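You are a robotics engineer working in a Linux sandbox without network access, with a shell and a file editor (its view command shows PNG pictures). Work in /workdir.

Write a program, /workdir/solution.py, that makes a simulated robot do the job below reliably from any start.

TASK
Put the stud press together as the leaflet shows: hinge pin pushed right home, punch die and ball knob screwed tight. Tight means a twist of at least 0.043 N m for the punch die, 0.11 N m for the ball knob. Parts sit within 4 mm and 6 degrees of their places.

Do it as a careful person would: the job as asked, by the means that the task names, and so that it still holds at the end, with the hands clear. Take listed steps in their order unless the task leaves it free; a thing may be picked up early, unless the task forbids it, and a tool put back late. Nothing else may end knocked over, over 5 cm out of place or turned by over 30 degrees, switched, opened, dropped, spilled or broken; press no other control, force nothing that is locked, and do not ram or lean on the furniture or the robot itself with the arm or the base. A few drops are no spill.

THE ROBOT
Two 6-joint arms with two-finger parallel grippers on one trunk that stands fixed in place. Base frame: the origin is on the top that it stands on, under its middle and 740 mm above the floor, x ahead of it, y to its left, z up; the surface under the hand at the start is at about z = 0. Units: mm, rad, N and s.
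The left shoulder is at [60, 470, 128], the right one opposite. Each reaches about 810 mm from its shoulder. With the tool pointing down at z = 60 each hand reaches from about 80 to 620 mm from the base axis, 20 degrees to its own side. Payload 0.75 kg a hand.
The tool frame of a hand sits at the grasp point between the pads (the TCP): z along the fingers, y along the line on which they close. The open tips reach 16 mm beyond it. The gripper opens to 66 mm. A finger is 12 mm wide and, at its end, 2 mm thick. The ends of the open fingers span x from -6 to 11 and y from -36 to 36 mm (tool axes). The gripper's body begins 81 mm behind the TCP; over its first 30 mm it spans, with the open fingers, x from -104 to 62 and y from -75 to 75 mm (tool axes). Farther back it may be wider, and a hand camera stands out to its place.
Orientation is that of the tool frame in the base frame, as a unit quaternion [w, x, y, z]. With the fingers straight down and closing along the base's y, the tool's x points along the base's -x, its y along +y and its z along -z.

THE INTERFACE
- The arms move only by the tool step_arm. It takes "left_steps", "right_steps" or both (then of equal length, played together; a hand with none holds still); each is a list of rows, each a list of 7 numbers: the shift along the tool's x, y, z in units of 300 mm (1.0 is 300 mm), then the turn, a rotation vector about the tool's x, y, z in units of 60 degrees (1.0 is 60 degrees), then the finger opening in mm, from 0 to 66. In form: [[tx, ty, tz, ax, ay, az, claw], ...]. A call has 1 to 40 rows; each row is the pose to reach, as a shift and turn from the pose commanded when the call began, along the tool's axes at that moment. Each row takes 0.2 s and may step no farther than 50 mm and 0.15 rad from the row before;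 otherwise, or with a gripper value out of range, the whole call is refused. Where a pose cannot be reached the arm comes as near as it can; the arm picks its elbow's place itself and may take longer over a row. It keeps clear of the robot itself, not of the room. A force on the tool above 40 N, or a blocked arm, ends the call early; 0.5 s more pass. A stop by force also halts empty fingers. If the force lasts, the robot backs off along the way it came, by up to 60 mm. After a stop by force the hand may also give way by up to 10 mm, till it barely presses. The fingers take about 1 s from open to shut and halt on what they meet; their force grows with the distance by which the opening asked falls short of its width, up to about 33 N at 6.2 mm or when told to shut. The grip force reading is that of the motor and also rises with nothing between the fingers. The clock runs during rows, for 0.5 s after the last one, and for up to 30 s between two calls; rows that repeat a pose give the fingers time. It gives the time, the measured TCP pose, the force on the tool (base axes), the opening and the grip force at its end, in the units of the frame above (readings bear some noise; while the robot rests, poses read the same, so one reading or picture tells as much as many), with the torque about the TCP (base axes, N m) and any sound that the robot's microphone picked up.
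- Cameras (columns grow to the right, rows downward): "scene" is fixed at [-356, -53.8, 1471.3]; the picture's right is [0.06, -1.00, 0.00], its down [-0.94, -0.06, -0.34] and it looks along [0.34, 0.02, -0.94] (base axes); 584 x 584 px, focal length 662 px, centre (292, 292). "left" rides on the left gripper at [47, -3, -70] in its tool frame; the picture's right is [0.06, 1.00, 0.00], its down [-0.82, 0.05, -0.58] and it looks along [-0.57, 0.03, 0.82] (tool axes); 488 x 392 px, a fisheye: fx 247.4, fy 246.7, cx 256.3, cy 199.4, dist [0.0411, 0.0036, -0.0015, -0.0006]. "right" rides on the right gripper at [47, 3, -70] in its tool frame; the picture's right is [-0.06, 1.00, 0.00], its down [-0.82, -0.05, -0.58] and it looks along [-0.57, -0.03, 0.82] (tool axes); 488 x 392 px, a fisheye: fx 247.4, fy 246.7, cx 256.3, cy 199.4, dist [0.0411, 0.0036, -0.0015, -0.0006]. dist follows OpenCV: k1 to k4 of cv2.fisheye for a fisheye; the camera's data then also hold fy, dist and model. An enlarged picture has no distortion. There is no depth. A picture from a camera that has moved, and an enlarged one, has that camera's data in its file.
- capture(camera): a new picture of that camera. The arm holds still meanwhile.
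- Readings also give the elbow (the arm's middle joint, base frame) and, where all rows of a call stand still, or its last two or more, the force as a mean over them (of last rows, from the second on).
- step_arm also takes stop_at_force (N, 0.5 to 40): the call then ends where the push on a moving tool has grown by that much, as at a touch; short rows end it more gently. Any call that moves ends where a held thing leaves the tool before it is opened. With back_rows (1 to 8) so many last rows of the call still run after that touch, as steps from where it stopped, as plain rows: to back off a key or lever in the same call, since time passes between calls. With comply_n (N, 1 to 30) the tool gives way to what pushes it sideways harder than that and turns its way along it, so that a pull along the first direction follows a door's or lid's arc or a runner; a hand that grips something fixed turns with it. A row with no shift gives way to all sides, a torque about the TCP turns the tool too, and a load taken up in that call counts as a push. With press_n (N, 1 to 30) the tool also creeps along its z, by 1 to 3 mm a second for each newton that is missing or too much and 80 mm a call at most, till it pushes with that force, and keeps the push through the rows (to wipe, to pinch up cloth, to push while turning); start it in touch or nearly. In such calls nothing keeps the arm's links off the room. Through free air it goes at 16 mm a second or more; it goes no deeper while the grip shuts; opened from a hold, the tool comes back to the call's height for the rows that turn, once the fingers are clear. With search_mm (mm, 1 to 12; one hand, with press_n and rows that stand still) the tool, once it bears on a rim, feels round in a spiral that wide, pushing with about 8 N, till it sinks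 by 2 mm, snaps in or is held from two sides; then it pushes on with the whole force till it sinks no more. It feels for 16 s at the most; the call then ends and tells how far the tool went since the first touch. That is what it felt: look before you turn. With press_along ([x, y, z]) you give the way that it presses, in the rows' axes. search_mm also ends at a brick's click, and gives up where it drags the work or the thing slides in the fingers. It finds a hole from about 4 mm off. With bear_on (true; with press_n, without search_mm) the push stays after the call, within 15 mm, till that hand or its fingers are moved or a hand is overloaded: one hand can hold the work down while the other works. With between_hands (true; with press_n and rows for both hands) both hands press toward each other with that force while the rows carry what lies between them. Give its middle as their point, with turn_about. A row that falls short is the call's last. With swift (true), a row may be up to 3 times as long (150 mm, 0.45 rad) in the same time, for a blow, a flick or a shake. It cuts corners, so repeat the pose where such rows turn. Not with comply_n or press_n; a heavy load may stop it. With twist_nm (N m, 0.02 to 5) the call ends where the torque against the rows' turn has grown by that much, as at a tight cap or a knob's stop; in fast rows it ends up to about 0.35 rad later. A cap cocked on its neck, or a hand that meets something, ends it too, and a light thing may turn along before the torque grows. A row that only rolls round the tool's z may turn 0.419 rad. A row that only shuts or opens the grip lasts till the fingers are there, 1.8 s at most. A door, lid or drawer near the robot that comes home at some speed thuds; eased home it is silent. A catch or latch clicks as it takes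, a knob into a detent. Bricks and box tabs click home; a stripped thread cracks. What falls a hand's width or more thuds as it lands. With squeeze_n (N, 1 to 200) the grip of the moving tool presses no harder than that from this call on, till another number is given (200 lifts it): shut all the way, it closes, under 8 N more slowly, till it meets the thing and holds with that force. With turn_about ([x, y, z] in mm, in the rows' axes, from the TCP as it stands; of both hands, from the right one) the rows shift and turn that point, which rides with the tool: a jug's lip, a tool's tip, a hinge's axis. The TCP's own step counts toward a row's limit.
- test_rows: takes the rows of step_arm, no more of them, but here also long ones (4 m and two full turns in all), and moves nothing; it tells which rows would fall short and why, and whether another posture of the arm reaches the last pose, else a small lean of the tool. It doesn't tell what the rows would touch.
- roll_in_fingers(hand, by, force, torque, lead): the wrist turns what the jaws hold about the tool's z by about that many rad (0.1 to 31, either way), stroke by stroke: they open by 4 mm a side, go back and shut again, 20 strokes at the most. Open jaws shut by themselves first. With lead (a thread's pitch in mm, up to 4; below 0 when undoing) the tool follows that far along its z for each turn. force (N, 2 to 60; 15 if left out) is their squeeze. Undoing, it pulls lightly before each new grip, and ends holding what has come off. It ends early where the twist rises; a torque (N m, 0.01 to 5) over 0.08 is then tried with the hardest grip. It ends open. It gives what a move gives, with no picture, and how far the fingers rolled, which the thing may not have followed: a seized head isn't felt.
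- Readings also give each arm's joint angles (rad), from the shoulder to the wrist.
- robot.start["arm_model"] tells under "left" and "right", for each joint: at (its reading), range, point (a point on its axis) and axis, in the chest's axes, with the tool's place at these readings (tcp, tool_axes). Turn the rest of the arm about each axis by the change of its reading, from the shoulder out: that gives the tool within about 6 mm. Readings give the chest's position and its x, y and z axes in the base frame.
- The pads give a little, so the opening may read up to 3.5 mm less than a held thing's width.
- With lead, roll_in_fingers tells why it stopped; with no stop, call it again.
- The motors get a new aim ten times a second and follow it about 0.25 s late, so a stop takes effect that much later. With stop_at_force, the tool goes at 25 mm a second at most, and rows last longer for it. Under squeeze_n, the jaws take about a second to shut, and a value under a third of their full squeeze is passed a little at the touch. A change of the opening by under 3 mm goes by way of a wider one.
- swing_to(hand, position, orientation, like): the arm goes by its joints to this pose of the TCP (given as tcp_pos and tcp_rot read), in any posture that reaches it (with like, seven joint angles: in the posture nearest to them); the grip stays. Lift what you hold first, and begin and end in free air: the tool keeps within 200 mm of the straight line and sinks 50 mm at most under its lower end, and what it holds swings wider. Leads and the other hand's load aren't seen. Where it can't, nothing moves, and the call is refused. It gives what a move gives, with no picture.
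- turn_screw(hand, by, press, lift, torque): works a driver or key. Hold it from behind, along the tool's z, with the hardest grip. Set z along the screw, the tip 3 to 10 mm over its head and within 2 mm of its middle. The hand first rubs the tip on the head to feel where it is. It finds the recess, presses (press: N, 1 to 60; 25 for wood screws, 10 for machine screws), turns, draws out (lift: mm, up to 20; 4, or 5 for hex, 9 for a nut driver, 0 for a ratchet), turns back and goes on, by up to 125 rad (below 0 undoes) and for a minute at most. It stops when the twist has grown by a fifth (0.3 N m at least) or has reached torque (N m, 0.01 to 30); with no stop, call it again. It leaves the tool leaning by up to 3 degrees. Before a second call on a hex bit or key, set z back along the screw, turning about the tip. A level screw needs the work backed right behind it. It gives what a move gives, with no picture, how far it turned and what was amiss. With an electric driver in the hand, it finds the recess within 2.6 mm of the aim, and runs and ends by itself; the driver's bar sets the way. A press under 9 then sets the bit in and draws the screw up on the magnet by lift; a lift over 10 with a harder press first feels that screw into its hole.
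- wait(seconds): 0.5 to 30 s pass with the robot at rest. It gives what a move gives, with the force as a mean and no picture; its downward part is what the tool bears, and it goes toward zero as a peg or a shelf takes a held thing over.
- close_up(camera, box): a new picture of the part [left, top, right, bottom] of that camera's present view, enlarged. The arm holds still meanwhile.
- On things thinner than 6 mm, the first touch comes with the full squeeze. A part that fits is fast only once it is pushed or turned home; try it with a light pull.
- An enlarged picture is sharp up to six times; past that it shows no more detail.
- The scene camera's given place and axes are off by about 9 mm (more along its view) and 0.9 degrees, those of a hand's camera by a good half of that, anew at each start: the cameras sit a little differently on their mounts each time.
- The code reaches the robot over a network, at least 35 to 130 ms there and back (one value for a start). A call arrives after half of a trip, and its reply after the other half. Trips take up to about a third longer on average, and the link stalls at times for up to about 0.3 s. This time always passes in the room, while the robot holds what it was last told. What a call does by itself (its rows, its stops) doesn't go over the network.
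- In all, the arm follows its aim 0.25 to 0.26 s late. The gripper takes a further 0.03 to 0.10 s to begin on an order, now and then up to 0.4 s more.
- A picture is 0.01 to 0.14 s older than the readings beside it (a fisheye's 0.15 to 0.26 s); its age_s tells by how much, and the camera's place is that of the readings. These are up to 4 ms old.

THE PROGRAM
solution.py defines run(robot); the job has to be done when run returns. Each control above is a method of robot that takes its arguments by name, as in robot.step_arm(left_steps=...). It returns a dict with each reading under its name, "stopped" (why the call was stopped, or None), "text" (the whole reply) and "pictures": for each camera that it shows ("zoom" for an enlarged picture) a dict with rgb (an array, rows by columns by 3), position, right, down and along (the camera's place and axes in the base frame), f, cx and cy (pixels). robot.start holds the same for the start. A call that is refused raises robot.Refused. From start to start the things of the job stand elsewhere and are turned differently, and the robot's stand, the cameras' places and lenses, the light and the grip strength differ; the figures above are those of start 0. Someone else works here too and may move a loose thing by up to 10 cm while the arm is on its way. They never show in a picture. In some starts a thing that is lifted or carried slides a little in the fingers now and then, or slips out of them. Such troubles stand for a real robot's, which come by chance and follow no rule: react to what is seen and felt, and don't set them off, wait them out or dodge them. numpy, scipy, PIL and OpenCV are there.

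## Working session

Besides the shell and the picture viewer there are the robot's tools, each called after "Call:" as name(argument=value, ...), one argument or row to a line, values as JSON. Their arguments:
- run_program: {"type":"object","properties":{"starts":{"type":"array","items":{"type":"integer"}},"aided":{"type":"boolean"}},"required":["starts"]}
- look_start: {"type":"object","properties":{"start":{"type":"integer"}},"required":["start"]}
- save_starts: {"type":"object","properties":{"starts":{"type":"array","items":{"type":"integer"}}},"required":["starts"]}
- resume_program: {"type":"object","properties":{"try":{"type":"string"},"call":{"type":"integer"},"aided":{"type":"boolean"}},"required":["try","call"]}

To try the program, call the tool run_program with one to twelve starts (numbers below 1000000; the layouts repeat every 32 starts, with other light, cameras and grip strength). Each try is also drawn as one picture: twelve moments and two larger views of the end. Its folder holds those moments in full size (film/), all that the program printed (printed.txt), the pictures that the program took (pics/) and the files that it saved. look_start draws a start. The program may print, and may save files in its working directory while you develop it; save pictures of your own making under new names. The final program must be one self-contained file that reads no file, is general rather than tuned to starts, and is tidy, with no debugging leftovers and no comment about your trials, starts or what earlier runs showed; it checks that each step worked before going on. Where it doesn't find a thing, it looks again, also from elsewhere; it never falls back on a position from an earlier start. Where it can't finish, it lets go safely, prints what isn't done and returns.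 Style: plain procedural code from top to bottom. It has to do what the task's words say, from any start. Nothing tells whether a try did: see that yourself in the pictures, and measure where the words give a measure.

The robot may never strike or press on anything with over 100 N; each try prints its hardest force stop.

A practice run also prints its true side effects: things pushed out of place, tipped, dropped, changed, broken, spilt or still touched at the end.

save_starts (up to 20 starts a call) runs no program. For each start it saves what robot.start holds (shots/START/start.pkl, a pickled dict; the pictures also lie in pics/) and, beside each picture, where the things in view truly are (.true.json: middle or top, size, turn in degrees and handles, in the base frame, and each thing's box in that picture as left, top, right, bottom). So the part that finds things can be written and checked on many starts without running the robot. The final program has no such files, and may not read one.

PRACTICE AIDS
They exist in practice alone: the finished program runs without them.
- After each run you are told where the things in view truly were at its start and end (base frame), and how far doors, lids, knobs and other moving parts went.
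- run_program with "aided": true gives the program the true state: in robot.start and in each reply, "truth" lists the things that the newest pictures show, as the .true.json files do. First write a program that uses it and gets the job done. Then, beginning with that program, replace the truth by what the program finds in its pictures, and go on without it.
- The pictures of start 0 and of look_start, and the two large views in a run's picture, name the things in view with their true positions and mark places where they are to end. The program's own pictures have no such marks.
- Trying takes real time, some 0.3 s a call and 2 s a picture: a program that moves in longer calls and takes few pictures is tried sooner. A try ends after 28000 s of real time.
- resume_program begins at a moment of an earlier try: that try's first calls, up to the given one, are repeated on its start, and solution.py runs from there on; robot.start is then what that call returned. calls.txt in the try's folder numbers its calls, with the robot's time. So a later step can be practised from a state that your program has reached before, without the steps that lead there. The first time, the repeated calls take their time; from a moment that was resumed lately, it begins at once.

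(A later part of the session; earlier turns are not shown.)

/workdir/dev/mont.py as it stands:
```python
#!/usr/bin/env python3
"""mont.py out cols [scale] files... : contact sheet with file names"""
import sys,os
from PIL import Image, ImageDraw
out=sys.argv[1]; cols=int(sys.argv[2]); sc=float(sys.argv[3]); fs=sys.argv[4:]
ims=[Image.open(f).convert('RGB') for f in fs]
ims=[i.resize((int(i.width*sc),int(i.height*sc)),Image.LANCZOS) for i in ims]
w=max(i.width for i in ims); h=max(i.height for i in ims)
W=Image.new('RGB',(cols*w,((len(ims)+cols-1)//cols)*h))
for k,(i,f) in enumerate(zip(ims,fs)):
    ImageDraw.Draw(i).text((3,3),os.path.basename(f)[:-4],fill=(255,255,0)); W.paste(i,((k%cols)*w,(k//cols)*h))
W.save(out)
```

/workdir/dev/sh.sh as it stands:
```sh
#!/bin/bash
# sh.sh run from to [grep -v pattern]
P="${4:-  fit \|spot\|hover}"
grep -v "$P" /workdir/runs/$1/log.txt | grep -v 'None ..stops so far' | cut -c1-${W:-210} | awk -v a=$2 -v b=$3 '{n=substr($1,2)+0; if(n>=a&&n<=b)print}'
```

```bash
cd /workdir && W=200 dev/sh.sh 047_start6 530 562 'spot\|hover'; echo; W=200 dev/sh.sh 047_start6 598 700 '  fit \|spot\|hover'; python3 dev/mont.py /tmp/m.png 3 0.8 runs/047_start6/fits/0566_frame.jpg runs/047_start6/fits/0568_frame.jpg runs/047_start6/fits/0586_lever.jpg; ls runs/047_start6 runs/047_start6/film
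```

```text
[533 1188s]  TRIAL B [33.4, 18.1, 8.4] pin aside 7.9 gap 8.4 tilt 1.8 lag [-1.7 -6.8 -6.8] fingers 14.6
[536 1198s]  FINAL C pin aside 7.0 gap 16.5 tilt 2.1 lag [ 0.3 -1.1  1. ] fingers 14.6
[537 1206s]  FINAL F pin aside 5.5 gap 8.9 tilt 0.9 lag [ -3.  -14.7  -3.3] fingers 14.6
[560 1242s]  press_on pin aside 3.9 gap -57.1 tilt 0.5 lag [ -7.4 -13.7  -4.8] fingers 14.6
[560 1242s]  >> let_go left
[562 1245s]      > step_arm {} None ['heard: thud']

[598 1349s]  look_closely ['lever', True, [[294.7, -46.3, 7.2], 'z', [-0.0, -0.0, 1.0], '', 'TRUE [297.0, -43.0, 5.0] in frame [73.8, 50.8, 5.0] yaw -165.0 tilt 90']]
[598 1349s] >> fit_lever
[598 1349s]  >> locate pin
[603 1362s]   look_closely ['pin', False, [[143.5, -28.8, 208.0], 'z', [0.74, 0.67, -0.02], 'aside 11.3 gap -35.5 tilt 8.8', 'TRUE [44.0, -126.0, 7.0] in frame [-74.4, -170.4, 7.0] yaw -8.0 tilt 84']]
[607 1372s]   look_closely ['pin', False, [[143.5, -28.8, 208.0], 'z', [0.74, 0.67, -0.02], 'aside 11.3 gap -35.5 tilt 8.8', 'TRUE [44.0, -126.0, 7.0] in frame [-74.4, -170.4, 7.0] yaw -8.0 tilt 84']]
[607 1372s]   >> seek right ['pin'] [122.3, -48.3, 0.0]
[614 1391s]    still_there ['die tray', True]
[614 1391s]    still_there ['lever tray', True]
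[614 1391s]    still_there ['lever', True]
[614 1391s]    still_there ['knob', True]
[619 1413s]    look_closely ['pin', True, [[40.9, -125.3, 8.2], 'z', [-0.16, -0.98, 0.12], '', 'TRUE [44.0, -126.0, 7.0] in frame [-74.4, -170.4, 7.0] yaw -8.0 tilt 84']]
[620 1420s]  choose_grasp ['pin', inf, '']
[620 1420s]  >> restage pin
[620 1420s]   >> take right pin
[628 1436s]    !!! SETBACK the fingers missed the pin whole>fit_lever>stage>restage>take>_sb
[628 1436s] >> clear_hands
[634 1450s] search_frame [True, 0.84, [167.3, -9.4], -38.66]
[634 1450s] >> locate lever
[639 1460s]  look_closely ['lever', True, [[294.9, -47.3, 6.3], 'z', [0.0, -0.0, 1.0], '', 'TRUE [297.0, -43.0, 5.0] in frame [73.8, 50.8, 5.0] yaw -165.0 tilt 90']]
[639 1460s] >> fit_lever
[639 1460s]  >> locate pin
[644 1474s]   look_closely ['pin', True, [[39.3, -118.7, 8.0], 'z', [-0.15, -0.98, 0.15], '', 'TRUE [42.0, -119.0, 7.0] in frame [-80.3, -166.1, 7.0] yaw -7.0 tilt 84']]
[644 1474s]  choose_grasp ['pin', inf, '']
[644 1474s]  >> restage pin
[645 1486s]   >> take right pin
[653 1499s]   take [16.8, 25.2]
[654 1501s]   >> put_down right
[660 1514s]    >> let_go right
[663 1518s]   >> locate pin
[668 1530s]    look_closely ['pin', True, [[270.0, 72.6, 8.8], 'z', [-1.0, -0.04, 0.01], '', 'TRUE [272.0, 72.0, 7.0] in frame [-16.7, 126.0, 7.0] yaw -88.0 tilt 84']]
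[668 1530s]  choose_grasp ['pin', 33.2, [17.5, 28.7, 'tool z', [-0.0, -0.1, -1.0]]]
[668 1530s]  choose_grasp ['lever', 49.05, [35.0, 36, 'tool z', [-0.0, 0.0, -1.0]]]
[668 1530s]  >> restage lever
[668 1530s]   !!! SETBACK there is no way to take the lever whole>fit_lever>fetch>stage>restage>_sb
[668 1530s] >> clear_hands
[673 1541s] search_frame [True, 0.76, [167.4, -8.4], -38.99]
[673 1541s] >> locate lever
[678 1550s]  look_closely ['lever', True, [[294.5, -47.4, 6.2], 'z', [0.0, -0.0, 1.0], '', 'TRUE [297.0, -43.0, 5.0] in frame [73.8, 50.8, 5.0] yaw -165.0 tilt 90']]
[678 1550s] >> fit_lever
[678 1550s]  >> locate pin
[683 1563s]   look_closely ['pin', True, [[269.8, 72.1, 7.3], 'z', [-0.99, -0.0, 0.14], '', 'TRUE [272.0, 72.0, 7.0] in frame [-16.7, 126.0, 7.0] yaw -88.0 tilt 84']]
[683 1563s]  choose_grasp ['pin', 28.98, [10.0, 28.7, 'tool z', [0.0, -0.1, -1.0]]]
[683 1563s]  choose_grasp ['lever', 48.84, [35.0, 36, 'tool z', [-0.0, 0.0, -1.0]]]
[683 1563s]  >> restage lever
[683 1563s]   !!! SETBACK there is no way to take the lever whole>fit_lever>fetch>stage>restage>_sb
[683 1563s] ABORT too many setbacks
[683 1563s] END ['cup', 'spring', 'ram', 'punch'] real 2649 cpu 131
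[684 1563s]     cup TRUE [208.0, -38.0, 35.0] in frame [0.6, -0.1, 35.0] yaw 121.0 tilt 0
[684 1563s]     spring TRUE [207.0, -39.0, 165.0] in frame [0.4, -1.5, 165.0] yaw -37.0 tilt 0
[684 1563s]     ram TRUE [208.0, -38.0, 140.0] in frame [0.6, -0.1, 140.0] yaw -120.0 tilt 0
[684 1563s]     punch TRUE [208.0, -38.0, 85.0] in frame [0.6, -0.1, 85.0] yaw -145.0 tilt 0
[684 1563s]     lever TRUE [297.0, -43.0, 5.0] in frame [73.8, 50.8, 5.0] yaw -165.0 tilt 90
[684 1563s]     pin TRUE [272.0, 72.0, 7.0] in frame [-16.7, 126.0, 7.0] yaw -88.0 tilt 84
[684 1563s]     knob TRUE [-13.0, -94.0, 16.0] in frame [-139.1, -180.3, 16.0] yaw 119.0 tilt 0
runs/047_start6:
calls.txt
cp_cup.pkl
cp_frame.pkl
cp_pinline.pkl
cp_punch.pkl
cp_ram.pkl
cp_seen.pkl
cp_spring.pkl
film
film.png
fits
lens.pkl
log.txt
moves.pkl
pics
printed.txt
settle.txt
solution.py
views

runs/047_start6/film:
00_0s.png
01_41s.png
02_105s.png
03_172s.png
04_248s.png
05_355s.png
06_564s.png
07_808s.png
08_999s.png
09_1174s.png
10_1460s.png
11_1564s.png
```

```bash
cd /workdir && W=200 dev/sh.sh 047_start6 400 452 'spot'; grep -h "TRIAL\|FINAL\|press_on" runs/047_start{1,2,4,8,10,11,12,15}/log.txt | cut -c1-130 | awk 'NR%3==0 || /FINAL|press_on/'
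```

```text
[400 879s]   hover pin aside 2.4 gap 43.4 tilt 0.7 lag [ 0.3 -0.4  2.1] fingers 14.6
[403 882s]        fit frame [403] 0.78 moved [0.2, -0.2, 0.3, -0.1, 0.0, -0.1]
[403 882s]        fit pin [403] 0.7 moved [0.3, -0.4, -0.8, 0.2, -0.2, 0.2]
[403 882s]        fit pin [403] 0.73 moved [0.4, -0.4, -0.8, 0.2, -0.2, 0.3]
[403 882s]   gauge pin aside 3.8 gap 40.9 tilt 1.3 lag [ 0.   2.7 -0. ] fingers 14.6
[408 888s]   hover pin aside 1.7 gap 45.8 tilt 0.4 lag [-0.7 -3.1  1.1] fingers 14.6
[409 888s]        fit frame [409] 0.73 moved [0.1, -0.6, 0.1, -0.0, -0.0, 0.0]
[409 888s]        fit pin [409] 0.68 moved [0.0, 0.7, 1.0, -0.8, 0.8, -0.6]
[409 888s]        fit pin [409] 0.79 moved [6.2, 9.4, 3.8, 3.4, -3.4, 4.4]
[409 888s]   gauge pin aside 3.0 gap 56.7 tilt 6.9 lag [-0.7 -3.1  1.1] fingers 14.6
[414 894s]   hover pin aside 2.3 gap 44.6 tilt 1.3 lag [-1.2 -2.6 -2. ] fingers 14.6
[415 894s]        fit frame [415] 0.46 moved [-2.9, -3.1, 1.1, 0.2, 0.0, -0.2]
[415 894s]        fit pin [415] 0.55 moved [-0.4, -0.8, -1.8, 0.6, -0.7, 0.5]
[415 894s]        fit pin [415] 0.56 moved [0.7, -5.9, -7.4, 2.8, -3.0, 2.6]
[415 894s]   gauge pin aside 1.6 gap 43.8 tilt 2.4 lag [-1.2 -2.6 -2. ] fingers 14.6
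[420 899s]   hover pin aside 2.1 gap 40.3 tilt 0.6 lag [1.5 2.4 0.9] fingers 14.6
[425 904s]   hover pin aside 0.7 gap 41.0 tilt 0.2 lag [0.9 1.5 0.4] fingers 14.8
[428 907s]        fit frame [428] 0.81 moved [1.1, -1.1, -0.2, -0.1, 0.0, -0.2]
[428 907s]        fit pin [428] 0.54 moved [-4.0, 1.7, 4.3, 0.2, -0.2, 0.1]
[428 907s]        fit pin [428] 0.69 moved [-4.6, 3.2, 5.9, -1.0, 1.0, -1.4]
[428 907s]   gauge pin aside 3.7 gap 39.8 tilt 1.2 lag [-0.3  2.6  0.4] fingers 15.2
[433 913s]   hover pin aside 0.7 gap 41.6 tilt 0.3 lag [0.2 1.  1. ] fingers 15.2
[434 913s]        fit frame [434] 0.71 moved [2.1, -0.4, -0.3, 0.0, -0.1, -0.1]
[434 913s]        fit pin [434] 0.63 moved [-0.7, 0.8, 3.1, -1.4, 1.6, -1.1]
[434 913s]        fit pin [434] 0.83 moved [-2.5, 10.3, 17.6, -14.2, 15.5, -11.3]
[434 913s]   gauge pin aside 19.4 gap 46.7 tilt 24.2 lag [0.2 1.  1. ] fingers 15.2
[439 919s]   hover pin aside 18.2 gap 31.4 tilt 18.2 lag [-2.6  1.5 -6. ] fingers 14.6
[440 919s]        fit frame [440] 0.78 moved [-2.4, -0.2, -0.0, -0.1, 0.2, -0.2]
[440 919s]        fit pin [440] 0.49 moved [5.8, 7.2, 10.8, -7.8, 12.6, -4.4]
[440 919s]        fit pin [440] 0.49 moved [6.6, 9.8, 15.0, -8.9, 14.5, -5.1]
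[440 919s]   gauge pin aside 22.9 gap 40.5 tilt 32.2 lag [-2.6  1.5 -6. ] fingers 14.6
[445 925s]   hover pin aside 15.2 gap 13.7 tilt 9.5 lag [1.5 2.3 5.9] fingers 14.4
[450 930s]   hover pin aside 3.1 gap 42.6 tilt 0.2 lag [-0.4 -0.1 -2.9] fingers 14.4
[451 932s]  thread_in pin aside 1.9 gap 27.6 tilt 0.1 lag [1.3 2.  0.4] fingers 14.4
[451 932s]  CHECKPOINT pinline call 451 real 1561 cpu 80
[511 1047s]  TRIAL D [32.7, 21.4, 11.0] pin aside 1.4 gap 11.0 tilt 0.1 lag [-0.8  0.3 -1.1] fingers 14.7
[531 1107s]  TRIAL A [30.7, 13.8, 0.6] pin aside 2.5 gap 0.6 tilt 1.6 lag [-3.5 -4.1 -2.3] fingers 14.7
[554 1186s]  TRIAL D [32.7, 26.4, 26.0, 25.8, 26.2] pin aside 3.1 gap 26.2 tilt 1.5 lag [ -1.8 -10.2   0.7] fingers 14.7
[576 1251s]  TRIAL A [32.7, 16.0, 3.0] pin aside 2.6 gap 3.0 tilt 1.4 lag [-2.8 -3.9 -2.1] fingers 14.7
[580 1264s]  FINAL C pin aside 2.8 gap 18.9 tilt 1.8 lag [-2.1 -2.7 -1.6] fingers 14.7
[581 1271s]  FINAL F pin aside 2.5 gap 6.3 tilt 1.8 lag [-3.9 -9.8 -1.6] fingers 14.7
[586 1279s]  press_on pin aside 1.6 gap -0.3 tilt 0.0 lag [ -2.4 -14.2  -1.9] fingers 14.7
[542 1098s]  TRIAL D [31.8, 24.1, 16.1, 7.9] pin aside 0.9 gap 7.9 tilt 0.4 lag [ 0.  -1.7 -1.1] fingers 14.7
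[563 1162s]  TRIAL C [32.8, 19.4, 5.6] pin aside 2.8 gap 5.6 tilt 1.5 lag [-3.5 -4.2 -1.4] fingers 14.7
[584 1231s]  TRIAL D [32.2, 23.6, 15.6, 8.2] pin aside 0.9 gap 8.2 tilt 0.4 lag [ 0.3 -2.6 -1. ] fingers 14.7
[603 1292s]  TRIAL C [33.1, 18.4, 4.2] pin aside 3.6 gap 4.2 tilt 1.5 lag [-2.7 -3.4 -1.9] fingers 14.7
[607 1304s]  FINAL C pin aside 3.7 gap 17.5 tilt 1.6 lag [-2.2 -2.6 -1.8] fingers 14.7
[608 1311s]  FINAL F pin aside 3.9 gap 2.2 tilt 1.7 lag [-4.  -7.8 -1.7] fingers 14.7
[612 1317s]  press_on pin aside 2.6 gap 0.8 tilt 0.3 lag [ -2.3 -14.9  -1.9] fingers 14.7
[372 806s]  TRIAL G [33.0, 19.3, 7.2] pin aside 4.1 gap 7.2 tilt 1.7 lag [-4.  -4.6 -3.1] fingers 14.6
[394 871s]  TRIAL F [31.5, 14.7, 1.3] pin aside 3.8 gap 1.3 tilt 1.7 lag [-6.2 -8.6 -2.8] fingers 14.6
[419 944s]  TRIAL G [30.7, 16.0, 3.3] pin aside 4.2 gap 3.3 tilt 1.6 lag [-3.5 -3.7 -2.9] fingers 14.6
[440 1010s]  TRIAL F [30.1, 16.4, 3.4] pin aside 3.6 gap 3.4 tilt 2.0 lag [-5.5 -8.5 -1.9] fingers 14.6
[444 1023s]  FINAL C pin aside 4.6 gap 13.7 tilt 2.1 lag [-2.6 -0.4 -2.4] fingers 14.6
[445 1030s]  FINAL F pin aside 3.2 gap 0.1 tilt 1.8 lag [-5.7 -7.8 -1.5] fingers 14.6
[452 1040s]  press_on pin aside 3.7 gap -6.4 tilt 0.1 lag [ -4.  -13.8  -3.9] fingers 14.6
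[582 1457s]  TRIAL B [33.2, 19.2, 6.2] pin aside 2.5 gap 6.2 tilt 1.8 lag [-3.6 -3.3 -1.9] fingers 14.6
[602 1518s]  TRIAL D [32.1, 20.8, 10.2] pin aside 0.7 gap 10.2 tilt 0.4 lag [-0.4  0.6 -0.3] fingers 14.6
[623 1579s]  TRIAL B [31.8, 17.6, 3.3] pin aside 2.5 gap 3.3 tilt 1.8 lag [-3.4 -1.7 -1.9] fingers 14.6
[647 1647s]  TRIAL D [32.0, 21.0, 8.9] pin aside 0.4 gap 8.9 tilt 0.3 lag [-0.2  2.1 -0.2] fingers 14.6
[657 1678s]  FINAL C pin aside 2.3 gap 17.3 tilt 1.6 lag [-2.6 -2.5 -1.2] fingers 14.6
[658 1685s]  FINAL F pin aside 1.7 gap 4.5 tilt 1.4 lag [-4.5 -8.  -1. ] fingers 14.6
[663 1692s]  press_on pin aside 1.2 gap 0.1 tilt 0.2 lag [ -2.9 -13.8  -1.7] fingers 14.6
[680 1251s]  TRIAL G [29.8, 16.6, 3.5] pin aside 3.3 gap 3.5 tilt 1.7 lag [-4.3 -2.9 -2.7] fingers 14.6
[691 1285s]  FINAL C pin aside 3.1 gap 15.6 tilt 1.7 lag [-3.9 -2.3 -2.4] fingers 14.6
[692 1292s]  FINAL F pin aside 2.3 gap 3.4 tilt 1.6 lag [-6.8 -8.9 -2.2] fingers 14.6
[696 1298s]  press_on pin aside 1.3 gap -0.2 tilt 0.2 lag [ -4.3 -12.7  -2.1] fingers 14.6
[467 985s]  TRIAL A [29.0, 17.1, 5.5] pin aside 2.3 gap 5.5 tilt 1.2 lag [-2.8 -1.4 -0.4] fingers 14.6
[487 1047s]  TRIAL stuck pin aside 1.1 gap 29.1 tilt 0.4 lag [-0.6  1.6 -0.1] fingers 14.6
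[488 1054s]  FINAL C pin aside 3.9 gap 15.2 tilt 1.8 lag [-1.6  0.9 -1.1] fingers 14.6
[489 1062s]  FINAL F pin aside 3.6 gap 2.2 tilt 1.7 lag [-3.3 -4.  -0.5] fingers 14.6
[493 1067s]  press_on pin aside 2.8 gap 1.2 tilt 0.5 lag [ -2.9 -10.5  -1.5] fingers 14.6
[460 1004s]  TRIAL B [31.9, 18.8, 6.2] pin aside 2.4 gap 6.2 tilt 1.7 lag [-3.7 -4.1 -1.5] fingers 14.9
[478 1065s]  TRIAL C [32.3, 18.2, 4.9] pin aside 2.9 gap 4.9 tilt 1.7 lag [-3.5 -3.4 -1.9] fingers 14.9
[502 1140s]  TRIAL B [31.9, 18.2, 4.7] pin aside 3.0 gap 4.7 tilt 1.7 lag [-3.3 -3.2 -2. ] fingers 14.9
[520 1200s]  TRIAL C [33.0, 19.1, 5.2] pin aside 3.5 gap 5.2 tilt 1.8 lag [-3.1 -2.7 -2.4] fingers 14.9
[524 1213s]  FINAL C pin aside 3.0 gap 17.0 tilt 1.5 lag [-2.7 -2.5 -1.9] fingers 14.9
[525 1220s]  FINAL F pin aside 3.0 gap 2.5 tilt 1.7 lag [-5.  -7.3 -2.1] fingers 14.9
[529 1226s]  press_on pin aside 2.0 gap 0.4 tilt 0.3 lag [ -3.2 -13.5  -2.1] fingers 14.9
[363 737s]  TRIAL B [30.5, 14.6, 1.2] pin aside 4.5 gap 1.2 tilt 1.7 lag [-2.8 -4.4 -3.9] fingers 14.6
[386 809s]  TRIAL D [31.5, 22.0, 12.7] pin aside 2.7 gap 12.7 tilt 0.4 lag [ 0.5 -0.7 -2.9] fingers 14.6
[410 881s]  TRIAL B [33.0, 16.6, 0.6] pin aside 5.1 gap 0.6 tilt 1.9 lag [-1.4 -1.2 -3.5] fingers 14.6
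[435 957s]  TRIAL D [30.8, 19.7, 14.0, 10.6] pin aside 1.5 gap 10.6 tilt 1.1 lag [ 0.8 -6.5 -1.9] fingers 14.6
[438 967s]  FINAL C pin aside 4.4 gap 16.3 tilt 1.9 lag [-1.  -1.  -2.8] fingers 14.6
[439 974s]  FINAL F pin aside 4.6 gap 0.6 tilt 1.8 lag [-2.5 -6.6 -3.1] fingers 14.6
[443 979s]  press_on pin aside 3.5 gap 0.6 tilt 0.4 lag [ -1.3 -15.1  -3.3] fingers 14.6
```

```bash
cd /workdir && python3 dev/mont.py /tmp/m.png 2 1 runs/047_start6/film/08_999s.png runs/047_start6/film/09_1174s.png; cat dev/mv.py; cat dev/tools.py
```

```text
exec(open('/workdir/dev/core.py').read())
def moves(run):
    out=[]
    with open(f'/workdir/runs/{run}/moves.pkl','rb') as f:
        while True:
            try: out.append(pickle.load(f))
            except EOFError: return out
def rowpose(r): return pose(rotation(np.array(r[3:6])*60*DEG),np.array(r[:3])*300)
if __name__=='__main__':
    np.set_printoptions(precision=1,linewidth=200)
    M=moves(sys.argv[1]); h=sys.argv[2]; C=None
    for n,k,kw,r in M:
        q=motor_angles(h,r)
        if C is None or r['stopped'] or 'press_n' in kw: C=ideal_pose(h,q); c0=q; q0=q; print(n,'reset',r['stopped']); continue
        if h+'_steps' not in kw: continue
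        C=C@rowpose(kw[h+'_steps'][-1]); c=ideal_joints(h,C)
        if int(sys.argv[3])<=n<=int(sys.argv[4]): print(n,len(kw[h+'_steps']),'dc',' '.join(f'{x:6.1f}' for x in (c-c0)*1e3),' dq',' '.join(f'{x:6.1f}' for x in (q-q0)*1e3),' lag',' '.join(f'{x:6.1f}' for x in (c-q)*1e3))
        c0,q0=c,q
import pickle,os,time
np.set_printoptions(precision=2,suppress=True,linewidth=170)
def draw(view,camera,items,sc=1,found=True,scr=()):
    im=np.clip(view['rgb'],0,255).astype(np.uint8)[...,::-1].copy(); im=cv2.resize(im,None,fx=sc,fy=sc,interpolation=cv2.INTER_CUBIC)
    for model,T in items:
        P,_,_=contour(model,apply(inv(T),camera[:3,3])); uv=project(view,apply(inv(camera)@T,P))
        if found:
            m,r,s,e=edge_terms(view,camera,model,T,3,scr)
            for u in e[s>0.15]: cv2.circle(im,tuple(np.round(((u+.5)*sc-.5)*8).astype(int)),6,(0,255,0),-1,cv2.LINE_AA,3)
        for u in uv[in_picture(view,uv)]: cv2.circle(im,tuple(np.round(((u+.5)*sc-.5)*8).astype(int)),5,(0,0,255),-1,cv2.LINE_AA,3)
    return im
def sheet(ims,cols,fn='/tmp/m.png'):
    h=max(i.shape[0] for i in ims); w=max(i.shape[1] for i in ims); W=np.zeros((h*((len(ims)+cols-1)//cols),w*cols,3),np.uint8)
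    for k,i in enumerate(ims): W[k//cols*h:k//cols*h+i.shape[0],k%cols*w:k%cols*w+i.shape[1]]=i
    cv2.imwrite(fn,W)
def toview(pic): return dict(rgb=cv2.GaussianBlur(pic['rgb'].astype(np.float32),(0,0),0.6),lens={k:v for k,v in pic.items() if k!='rgb'})
def campose(pic): return pose(np.stack([pic['right'],pic['down'],pic['along']],1),pic['position'])
def rect(view,C,O,U,V,ur,vr,sc=4,grid=10):
    u=np.arange(ur[0],ur[1],1/sc); v=np.arange(vr[1],vr[0],-1/sc); uu,vv=np.meshgrid(u,v)
    X=np.array(O)+uu[...,None]*np.array(U)+vv[...,None]*np.array(V)
    m=project(view,apply(inv(C),X)).astype(np.float32); im=cv2.remap(np.clip(view['rgb'],0,255).astype(np.uint8)[...,::-1].copy(),m,None,cv2.INTER_CUBIC)
    o=im.copy()
    for g in range(int(np.ceil(ur[0]/grid))*grid,int(ur[1]),grid):
        x=int((g-ur[0])*sc); cv2.line(o,(x,0),(x,9999),(0,255,255),1)
        if g%(2*grid)==0: [cv2.putText(i,str(g),(x+2,12),0,0.4,(0,0,255),1) for i in (im,o)]
    for g in range(int(np.ceil(vr[0]/grid))*grid,int(vr[1]),grid):
        y=int((vr[1]-g)*sc); cv2.line(o,(0,y),(9999,y),(0,255,255),1)
        if g%(2*grid)==0: [cv2.putText(i,str(g),(2,y-2),0,0.4,(0,0,255),1) for i in (im,o)]
    return cv2.addWeighted(im,0.75,o,0.25,0)
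```

View /tmp/m.png

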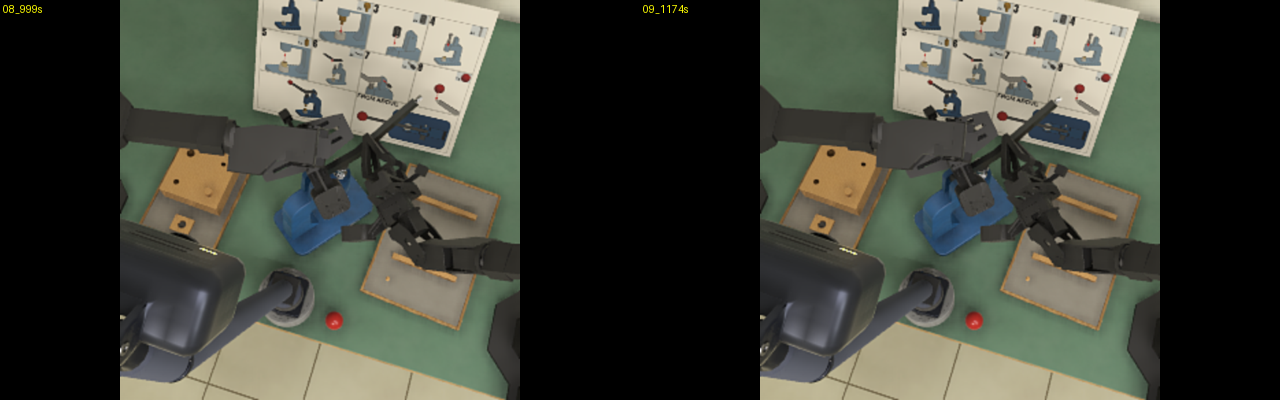

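```bash
cd /workdir && W=200 dev/sh.sh 047_start6 330 400 'spot' | cut -c1-170; ls runs/047_start6/fits | awk '$0>"0370" && $0<"0450"' | tr '\n' ' '; python3 dev/mont.py /tmp/m.png 3 0.9 $(ls runs/047_start6/fits/0{38,39,40,41,42,43,44}*_pin.jpg | tail -9)
```

```text
[338 800s]        fit frame [336] 0.7 moved [1.2, -0.3, -0.5, -0.1, -0.1, 0.1]
[338 800s]        fit frame [338] 0.73 moved [0.2, 0.6, -1.1, 0.1, 0.0, 0.1]
[338 800s]        fit lever [336, 338] 0.83 moved [-4.7, 4.3, -2.6, -0.4, 0.1, 0.7]
[338 800s]   gauge lever aside 6.4 gap 24.3 tilt 2.2 lag [-0.4  0.3  0.1] fingers 18.4
[345 808s]   roll ['right', -0.12, 'q5', 0.33, 'T', 0.08, 'gap', 18.4, 24.8, 'tcp', [49.3, -6.8, 240.2]]
[346 811s]  slot_lever lever aside 1.4 gap 0.0 tilt 2.0 lag [ 1.4 -0.6  1.1] fingers 18.4
[346 811s]  >> take left pin
[348 814s]        fit pin [348] 0.81 moved [-0.0, 0.4, 0.1, 0.1, 0.1, -0.1]
[354 821s]  take [14.6, 25.0]
[357 832s]       fit frame [357] 0.64 moved [1.1, -0.2, -0.3, -0.1, -0.1, 0.1]
[357 832s]       fit lever [357] 0.92 moved [1.2, 0.4, 1.1, -0.2, 0.3, 0.6]
[357 832s]  gauge lever aside 0.4 gap -0.7 tilt 2.2 lag [0.9 0.3 2.7] fingers 18.4
[362 838s]  >> bring left 55
[363 843s]  >> thread_in left 38.6 9 [[199.6, 23.5, 198.3], 48] ['left']
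[364 843s]        fit frame [364] 0.77 moved [0.2, -0.7, -0.9, -0.0, 0.0, 0.0]
[364 843s]        fit pin [364] 0.78 moved [-0.2, 4.0, 2.1, 0.4, -0.5, 0.3]
[364 843s]   gauge pin aside 2.8 gap 57.4 tilt 0.7 lag [-1.1  0.2  0. ] fingers 14.6
[369 848s]   hover pin aside 0.1 gap 42.0 tilt 0.9 lag [-0.1  0.6  0.1] fingers 14.6
[370 848s]        fit frame [370] 0.8 moved [-0.1, -0.6, -0.8, 0.1, 0.1, -0.2]
[370 848s]        fit pin [370] 0.8 moved [-0.5, -1.6, 0.6, -1.4, 1.5, -1.1]
[370 848s]   gauge pin aside 1.2 gap 40.6 tilt 3.2 lag [-0.1  0.6  0.1] fingers 14.6
[375 854s]   hover pin aside 0.6 gap 43.3 tilt 3.0 lag [-0.8  0.5 -0.7] fingers 14.6
[376 854s]        fit frame [376] 0.86 moved [-0.0, -0.7, -0.5, 0.1, 0.1, -0.1]
[376 854s]        fit pin [376] 0.73 moved [0.4, 2.1, -1.0, 1.2, -1.4, 0.9]
[376 854s]        fit pin [376] 0.74 moved [-0.2, 1.8, -1.0, 0.9, -1.1, 0.2]
[376 854s]   gauge pin aside 1.0 gap 45.0 tilt 1.3 lag [-0.8  0.5 -0.7] fingers 14.6
[381 859s]   hover pin aside 1.0 gap 42.4 tilt 0.1 lag [-0.5  0.1 -0.2] fingers 14.6
[384 862s]        fit frame [384] 0.81 moved [0.3, 0.2, 0.0, 0.1, 0.0, -0.1]
[384 862s]        fit pin [384] 0.69 moved [-0.1, 0.5, 0.7, -0.1, 0.1, -0.2]
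[384 862s]        fit pin [384] 0.79 moved [-1.3, -0.2, 0.8, -1.5, 1.5, -2.1]
[384 862s]   gauge pin aside 2.7 gap 41.0 tilt 1.6 lag [-0.1  1.5 -0. ] fingers 14.6
[389 868s]   hover pin aside 2.2 gap 41.5 tilt 0.1 lag [1.7 1.  1.3] fingers 14.6
[390 868s]        fit frame [390] 0.71 moved [-0.4, -0.3, -0.3, 0.1, 0.1, -0.0]
[390 868s]        fit pin [390] 0.72 moved [0.8, -0.7, -1.8, 1.5, -1.6, 1.1]
[390 868s]        fit pin [390] 0.72 moved [0.7, -1.0, -2.3, 1.6, -1.8, 0.8]
[390 868s]   gauge pin aside 3.2 gap 41.7 tilt 2.5 lag [1.7 1.  1.3] fingers 14.6
[394 873s]   hover pin aside 0.6 gap 43.1 tilt 0.5 lag [-0.2 -0.5  0.4] fingers 14.6
[395 873s]        fit frame [395] 0.77 moved [0.2, 0.1, -0.4, 0.1, 0.0, -0.1]
[395 873s]        fit pin [395] 0.68 moved [-0.5, 0.5, 1.3, -0.6, 0.6, -0.3]
[395 873s]        fit pin [395] 0.73 moved [-0.1, 0.3, 1.0, -0.2, 0.3, 0.4]
[395 873s]   gauge pin aside 1.1 gap 43.1 tilt 1.1 lag [-0.2 -0.5  0.4] fingers 14.6
[400 879s]   hover pin aside 2.4 gap 43.4 tilt 0.7 lag [ 0.3 -0.4  2.1] fingers 14.6
0370_frame.jpg 0370_pin.jpg 0376_frame.jpg 0376_pin.jpg 0384_frame.jpg 0384_pin.jpg 0390_frame.jpg 0390_pin.jpg 0395_frame.jpg 0395_pin.jpg 0403_frame.jpg 0403_pin.jpg 0409_frame.jpg 0409_pin.jpg 0415_frame.jpg 0415_pin.jpg 0428_frame.jpg 0428_pin.jpg 0434_frame.jpg 0434_pin.jpg 0440_frame.jpg 0440_pin.jpg 
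```

View /tmp/m.png

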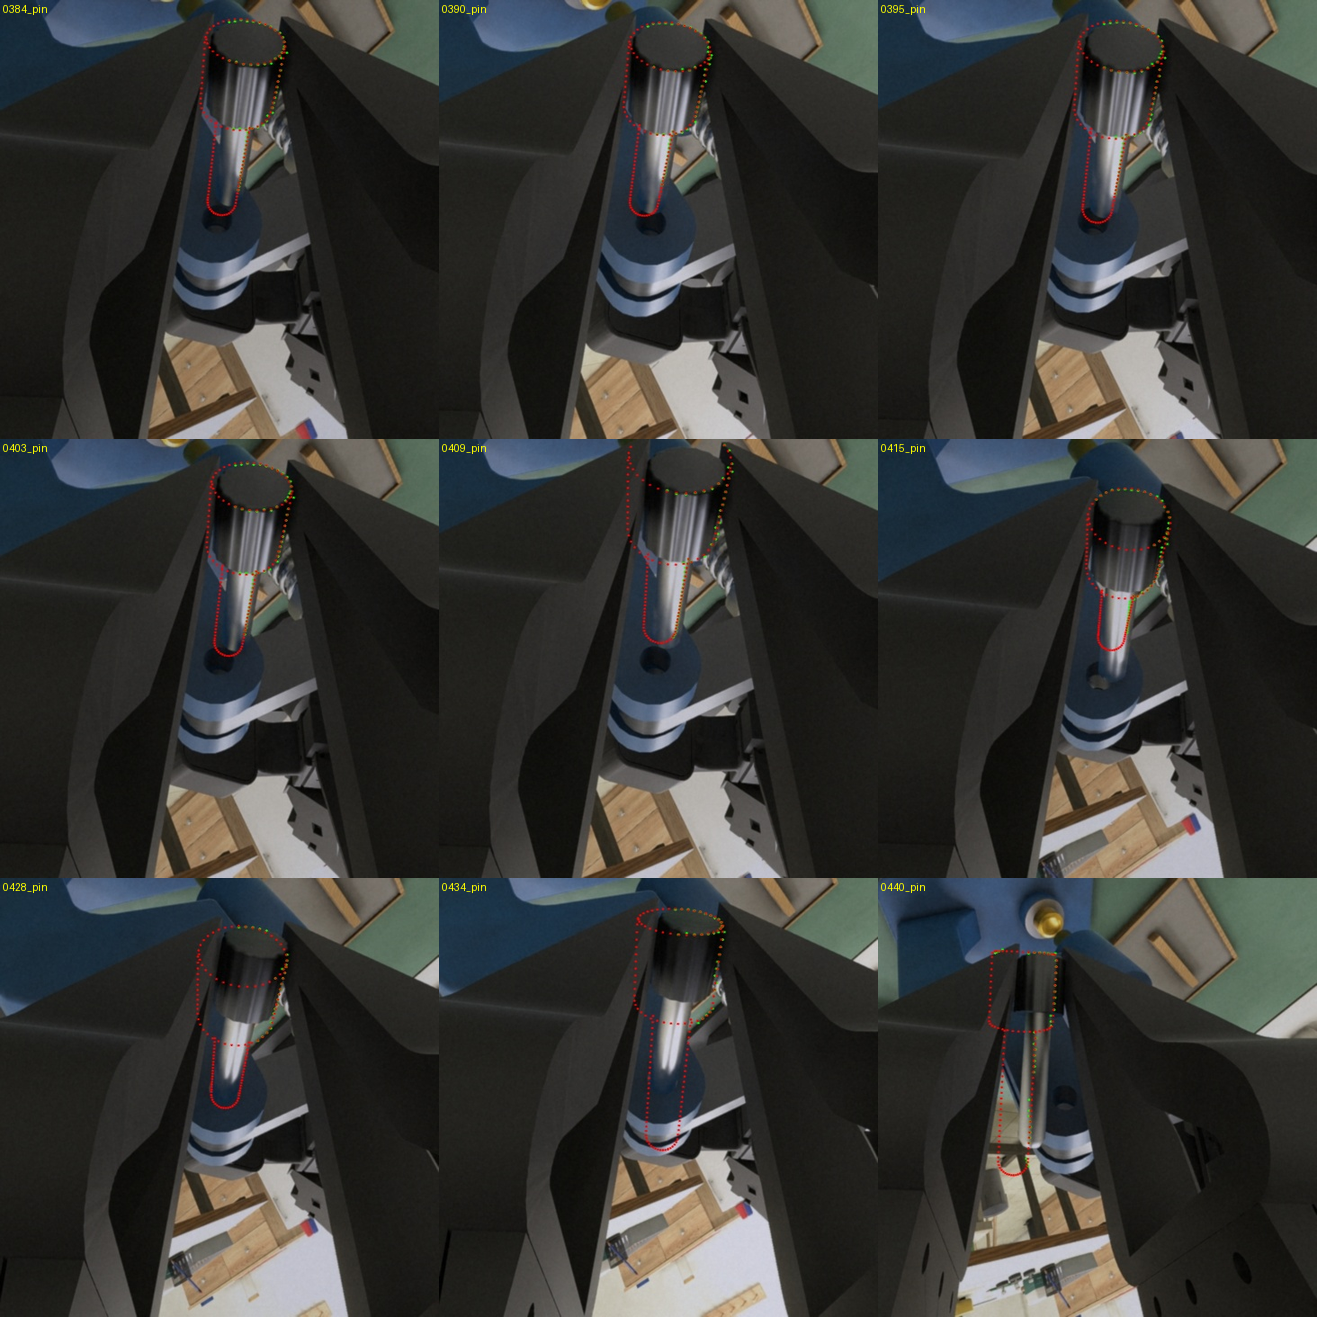

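```bash
cd /workdir && for s in 1 2 4 7 8 9 10 11 12 13 15; do echo "== $s"; grep "SETBACK\|force\b" runs/047_start$s/log.txt | cut -c1-170; done; echo; for s in 1 2 4 6 7 8 9 10 11 12 13 15; do awk '/>> thread_in/{n=substr($1,2)+0; g=0} /gauge/{g++} / thread_in [a-z]+ aside/{printf "%s:%d(%d) ", $4, substr($1,2)-n, g}END{print ""}' runs/047_start$s/log.txt; done
```

```text
== 1
== 2
[694 1458s]   !!! SETBACK the knob cannot be made out in the fingers whole>fit_knob>thread_in>line_up>gauge>_sb
[738 1543s]   !!! SETBACK the knob cannot be made out in the fingers whole>fit_knob>thread_in>line_up>gauge>_sb
[811 1670s]   !!! SETBACK the knob cannot be made out in the fingers whole>fit_knob>thread_in>line_up>gauge>_sb
[968 1990s]  !!! SETBACK the knob does not sit right whole>fit_knob>confirm>_sb
== 4
[528 1220s]   !!! SETBACK there is nothing to turn between the fingers whole>fit_knob>screw_home>_sb
[592 1435s]   !!! SETBACK not found: knob whole>locate>seek>_sb
[649 1641s]   !!! SETBACK not found: knob whole>locate>seek>_sb
[706 1844s]   !!! SETBACK not found: knob whole>locate>seek>_sb
== 7
[295 725s]     !!! SETBACK not found: punch whole>fit_punch>fetch>stage>restage>locate>seek>_sb
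[306 754s]   !!! SETBACK the punch is not where it was whole>fit_punch>fetch>take>last_look>_sb
[319 783s]   !!! SETBACK the punch is not where it was whole>fit_punch>fetch>take>last_look>_sb
[374 1018s]   !!! SETBACK not found: punch whole>locate>seek>_sb
== 8
[316 784s]     !!! SETBACK not found: punch whole>fit_punch>fetch>stage>restage>locate>seek>_sb
[331 822s]   !!! SETBACK the punch is not where it was whole>fit_punch>fetch>take>last_look>_sb
[384 1056s]   !!! SETBACK not found: punch whole>locate>seek>_sb
[739 1903s]   !!! SETBACK there is nothing to turn between the fingers whole>fit_knob>screw_home>_sb
== 9
[242 512s]  !!! SETBACK the punch cannot be made out in the fingers whole>fit_punch>line_up>gauge>_sb
[310 726s]    !!! SETBACK the punch is not where it was whole>fit_punch>fetch>stage>restage>take>last_look>_sb
[364 939s]   !!! SETBACK not found: punch whole>locate>seek>_sb
[376 976s]    !!! SETBACK the punch is not where it was whole>fit_punch>fetch>stage>restage>take>last_look>_sb
== 10
[555 1006s]  !!! SETBACK the lever cannot be made out in the fingers whole>fit_lever>gauge>_sb
[776 1478s]   !!! SETBACK the knob cannot be made out in the fingers whole>fit_knob>thread_in>line_up>gauge>_sb
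[940 1690s]   !!! SETBACK the knob does not go in whole>fit_knob>thread_in>_sb
[1108 1906s]   !!! SETBACK the knob does not go in whole>fit_knob>thread_in>_sb
== 11
[353 750s]   !!! SETBACK there is no way to take the pin whole>fit_lever>stage>restage>_sb
[368 779s]   !!! SETBACK there is no way to take the pin whole>fit_lever>stage>restage>_sb
[383 807s]   !!! SETBACK there is no way to take the pin whole>fit_lever>stage>restage>_sb
[405 853s]       > step_arm {} stopped in row 1 (left hand): the force on the tool passed its limit at 40 N (the readings are from after the stop); the commanded pose is 
[599 1331s]   !!! SETBACK there is nothing to turn between the fingers whole>fit_knob>screw_home>_sb
== 12
[291 638s]  !!! SETBACK the punch does not sit right whole>fit_punch>confirm>_sb
[542 1268s]  !!! SETBACK the pin is not home whole>fit_pin>_sb
[632 1414s]   !!! SETBACK there is nothing to turn between the fingers whole>fit_knob>screw_home>_sb
[649 1456s]   !!! SETBACK the knob is not where it was whole>fit_knob>fetch>take>last_look>_sb
== 13
[361 841s]     !!! SETBACK not found: punch whole>fit_punch>fetch>stage>restage>locate>seek>_sb
[414 1076s]   !!! SETBACK not found: punch whole>locate>seek>_sb
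[435 1139s]   !!! SETBACK the left arm has no free way whole>locate>seek>look_closely>two_views>go_and_see>go_to_best>_sb
[457 1254s]   !!! SETBACK there is no way to take the punch whole>fit_punch>fetch>stage>restage>_sb
== 15
[629 1253s]   !!! SETBACK the knob does not go in whole>fit_knob>thread_in>_sb
[777 1446s]   !!! SETBACK the knob does not go in whole>fit_knob>thread_in>_sb
[820 1535s]  !!! SETBACK the knob's hole points aside whole>fit_knob>_sb
[822 1541s]   !!! SETBACK the right arm has no free way whole>clear_hands>put_down>go_to_best>_sb

cup:8(1) ram:15(2) ram:11(2) pin:60(9) pin:10(2) knob:10(2) 
cup:8(1) ram:5(1) ram:8(1) pin:59(8) knob:35(5) 
cup:8(1) ram:21(3) ram:8(1) pin:12(2) knob:7(2) 
cup:4(1) ram:8(1) ram:5(1) pin:88(12) 
cup:8(1) ram:8(1) ram:5(1) 
cup:6(1) ram:15(2) ram:3(1) pin:14(3) knob:5(1) 
cup:12(2) ram:8(1) ram:5(1) 
cup:13(2) ram:15(2) ram:144(14) pin:11(2) 
cup:4(1) ram:7(1) ram:15(2) pin:7(1) knob:9(2) 
cup:8(1) ram:15(2) ram:8(1) pin:26(4) knob:54(7) 
cup:8(1) ram:59(7) ram:35(5) 
cup:4(1) ram:15(2) ram:3(1) pin:7(1) 
```

```bash
cd /workdir && W=190 dev/sh.sh 047_start10 515 575 'spot\|hover'; echo; W=190 dev/sh.sh 047_start11 330 470 '  fit \|spot\|hover'
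```

```text
[518 957s]        fit frame [516] 0.59 moved [1.7, -1.2, -0.2, 0.0, -0.0, -0.0]
[518 957s]        fit frame [518] 0.64 moved [0.2, -0.4, -0.8, 0.1, 0.1, -0.1]
[518 957s]        fit lever [516, 518] 0.7 moved [0.9, 2.4, -0.1, -0.3, 0.1, 0.2]
[518 957s]        fit lever [516, 518] 0.72 moved [1.0, 2.4, -0.1, -0.7, 0.5, 0.2]
[518 957s]   gauge lever aside 2.5 gap 24.6 tilt 2.5 lag [0.5 0.5 2. ] fingers 18.4
[524 965s]   roll ['right', -0.13, 'q5', 0.32, 'T', 0.46, 'gap', 18.6, 32.7, 'tcp', [41.7, -5.8, 242.3]]
[525 966s]   roll ['right', 0.13, 'q5', 0.42, 'T', -0.06, 'gap', 18.4, 33.6, 'tcp', [40.8, -5.5, 241.3]]
[526 966s]        fit frame [526] 0.67 moved [0.9, -0.3, -0.5, 0.1, -0.1, -0.1]
[526 966s]        fit lever [526] 0.8 moved [-2.9, 1.9, 0.6, -0.2, 0.2, 0.4]
[526 966s]   gauge lever aside 6.0 gap 31.2 tilt 2.5 lag [ 2.4 -2.  -3.8] fingers 18.4
[528 969s]   roll ['right', -0.13, 'q5', 0.34, 'T', 0.65, 'gap', 18.8, 33.3, 'tcp', [48.2, -6.9, 237.6]]
[529 972s]  slot_lever lever aside 6.4 gap 12.2 tilt 1.6 lag [-5.  -2.8 -8.9] fingers 19.6
[529 972s]  >> take left pin
[531 976s]        fit pin [531] 0.85 moved [2.0, -1.4, 0.6, 0.1, -0.1, -0.3]
[540 987s]  take [14.6, 33.4]
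[543 994s]       fit frame [543] 0.63 moved [1.8, -1.3, -0.6, -0.1, -0.1, -0.0]
[543 994s]       fit lever [543] 0.2 moved [-3.0, -4.3, 0.0, -1.3, 1.4, 3.3]
[543 994s]       fit lever [543] 0.42 moved [-19.0, -29.9, 8.4, -10.6, 12.9, 29.0]
[543 994s]  gauge lever aside 33.9 gap 18.4 tilt 32.6 lag [-5.7 -2.4 -6.8] fingers 19.8
[549 1000s]       fit frame [549] 0.3 moved [2.3, 1.1, -1.5, 0.1, 0.1, 0.0]
[549 1000s]       fit lever [549] 0.63 moved [2.3, 6.3, -3.9, 0.8, -0.6, -2.9]
[549 1000s]       fit lever [549] 0.77 moved [10.8, 18.4, -2.8, 4.8, -2.2, -13.0]
[549 1000s]  gauge lever aside 37.8 gap 29.7 tilt 12.4 lag [ -9.2  -1.  -10.2] fingers 18.6
[555 1006s]       fit frame [555] 0.26 moved [3.3, -1.3, -2.7, 0.1, 0.1, -0.0]
[555 1006s]       fit lever [555] 0.2 moved [-0.2, 3.4, 1.4, 1.2, -1.1, -2.5]
[555 1006s]       fit lever [555] 0.27 moved [18.2, 13.5, 1.8, 2.5, -4.4, -8.3]
[555 1006s]  !!! SETBACK the lever cannot be made out in the fingers whole>fit_lever>gauge>_sb
[555 1006s] >> clear_hands
[556 1010s]  >> put_down left
[561 1022s]   >> let_go left
[565 1031s]  >> put_down right
[571 1042s]   >> let_go right

[332 706s]      > step_arm {'twist_nm': 0.06} stopped in row 5 (right hand): the torque grew by the amount asked; the commanded pose is now the measured one []
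[332 706s]   roll ['right', 5.2, 'q5', -2.1, 'T', 0.23, 'gap', 26.0, 22.4, 'tcp', [0.8, -1.0, 192.0]]
[335 710s]  >> let_go left
[338 714s]  >> locate punch
[343 727s]   inspect ['punch', True, [[178.1, 23.4, 85.4], 'z', [0.02, 0.02, -1.0], 'aside 1.5 gap -0.2 tilt 1.7', 'TRUE [177.0, 21.0, 85.0] in frame [-0.2, 0.1, 85.0] yaw 68.0 tilt 0']]
[343 727s] CHECKPOINT punch call 343 real 1266 cpu 66
[343 727s] >> locate lever
[348 739s]  look_closely ['lever', True, [[196.5, -156.3, 23.5], 'z', [-0.0, -0.0, 1.0], '', 'TRUE [193.0, -161.0, 23.0] in frame [151.3, -102.0, 23.0] yaw -67.0 tilt 90']]
[348 739s] >> fit_lever
[348 739s]  >> locate pin
[353 750s]   look_closely ['pin', True, [[255.9, 243.2, 13.5], 'z', [-0.92, -0.39, -0.01], '', 'TRUE [256.0, 238.0, 14.0] in frame [-119.1, 198.1, 14.0] yaw -68.0 tilt 90']]
[353 750s]  choose_grasp ['pin', inf, '']
[353 750s]  >> restage pin
[353 750s]   !!! SETBACK there is no way to take the pin whole>fit_lever>stage>restage>_sb
[353 750s] >> clear_hands
[358 759s] search_frame [True, 0.76, [148.8, 61.2], -50.74]
[358 759s] >> locate lever
[363 768s]  look_closely ['lever', True, [[196.2, -156.2, 23.5], 'z', [0.0, -0.0, 1.0], '', 'TRUE [193.0, -161.0, 23.0] in frame [151.3, -102.0, 23.0] yaw -67.0 tilt 90']]
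[363 768s] >> fit_lever
[363 768s]  >> locate pin
[368 779s]   look_closely ['pin', True, [[255.4, 241.7, 12.5], 'z', [-0.92, -0.39, 0.0], '', 'TRUE [256.0, 238.0, 14.0] in frame [-119.1, 198.1, 14.0] yaw -68.0 tilt 90']]
[368 779s]  choose_grasp ['pin', inf, '']
[368 779s]  >> restage pin
[368 779s]   !!! SETBACK there is no way to take the pin whole>fit_lever>stage>restage>_sb
[368 779s] >> clear_hands
[373 789s] search_frame [True, 0.87, [149.1, 61.5], -50.55]
[373 789s] >> locate lever
[378 798s]  look_closely ['lever', True, [[196.6, -156.4, 23.4], 'z', [-0.0, -0.0, 1.0], '', 'TRUE [193.0, -161.0, 23.0] in frame [151.3, -102.0, 23.0] yaw -67.0 tilt 90']]
[378 798s] >> fit_lever
[378 798s]  >> locate pin
[383 807s]   look_closely ['pin', True, [[255.9, 243.1, 13.5], 'z', [-0.92, -0.4, -0.01], '', 'TRUE [256.0, 238.0, 14.0] in frame [-119.1, 198.1, 14.0] yaw -68.0 tilt 90']]
[383 807s]  choose_grasp ['pin', inf, '']
[383 807s]  >> restage pin
[383 807s]   !!! SETBACK there is no way to take the pin whole>fit_lever>stage>restage>_sb
[383 807s] >> clear_hands
[388 817s] search_frame [True, 0.77, [149.2, 61.4], -50.61]
[388 817s] >> locate lever
[393 827s]  look_closely ['lever', True, [[196.4, -155.9, 23.5], 'z', [0.0, 0.0, 1.0], '', 'TRUE [193.0, -161.0, 23.0] in frame [151.3, -102.0, 23.0] yaw -67.0 tilt 90']]
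[393 827s] >> fit_lever
[393 827s]  >> locate pin
[398 838s]   look_closely ['pin', True, [[255.7, 242.8, 14.7], 'z', [-0.92, -0.39, 0.01], '', 'TRUE [256.0, 238.0, 14.0] in frame [-119.1, 198.1, 14.0] yaw -68.0 tilt 90']]
[398 838s]  choose_grasp ['pin', inf, '']
[398 838s]  >> restage pin
[398 838s]   >> take left pin
[405 853s]       > step_arm {} stopped in row 1 (left hand): the force on the tool passed its limit at 40 N (the readings are from after the stop); the commanded pose is now the measured one
[406 854s]   take [14.6, 23.0]
[407 856s]   >> put_down left
[412 864s]    >> let_go left
[415 868s]   >> locate pin
[419 874s]    look_closely ['pin', True, [[388.4, 395.6, 6.1], 'z', [-0.73, -0.67, 0.13], '', 'TRUE [389.0, 390.0, 7.0] in frame [-153.5, 397.1, 7.0] yaw -46.0 tilt 84']]
[419 874s]  choose_grasp ['pin', 29.93, [10.0, 28.7, 'tool z', [0.0, 0.0, -1.0]]]
[419 874s]  choose_grasp ['lever', 7.99, [0.0, 36, 'tool z', [-0.0, -0.0, -1.0]]]
[420 880s]  >> take right lever
[428 893s]  take [18.9, 23.3]
[429 895s]  >> slot_lever right
[429 895s]   >> bring right 50
[436 918s]   gauge lever aside 3.3 gap 23.2 tilt 2.6 lag [1.3 0.8 4.1] fingers 18.9
[439 922s]   roll ['right', -0.13, 'q5', -2.99, 'T', 0.14, 'gap', 18.9, 22.9, 'tcp', [40.8, -4.9, 235.8]]
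[440 925s]  slot_lever lever aside 0.4 gap 1.7 tilt 2.3 lag [ 0.2  0.3 -1.2] fingers 18.9
[440 925s]  >> take left pin
[445 933s]  take [14.6, 23.2]
[448 944s]  gauge lever aside 0.8 gap -1.2 tilt 2.9 lag [-1.  -0.3  0.3] fingers 18.9
[453 949s]  >> bring left 55
[455 961s]  >> thread_in left 38.6 9 [[167.2, 83.5, 198.3], 48] ['left']
[456 961s]   gauge pin aside 2.4 gap 57.6 tilt 1.1 lag [-0.7  0.2 -1.6] fingers 14.6
[462 968s]  thread_in pin aside 1.7 gap 29.5 tilt 0.2 lag [-1.5  0.1  0.9] fingers 14.9
[462 968s]  CHECKPOINT pinline call 462 real 1581 cpu 87
[467 985s]  TRIAL A [29.0, 17.1, 5.5] pin aside 2.3 gap 5.5 tilt 1.2 lag [-2.8 -1.4 -0.4] fingers 14.6
```

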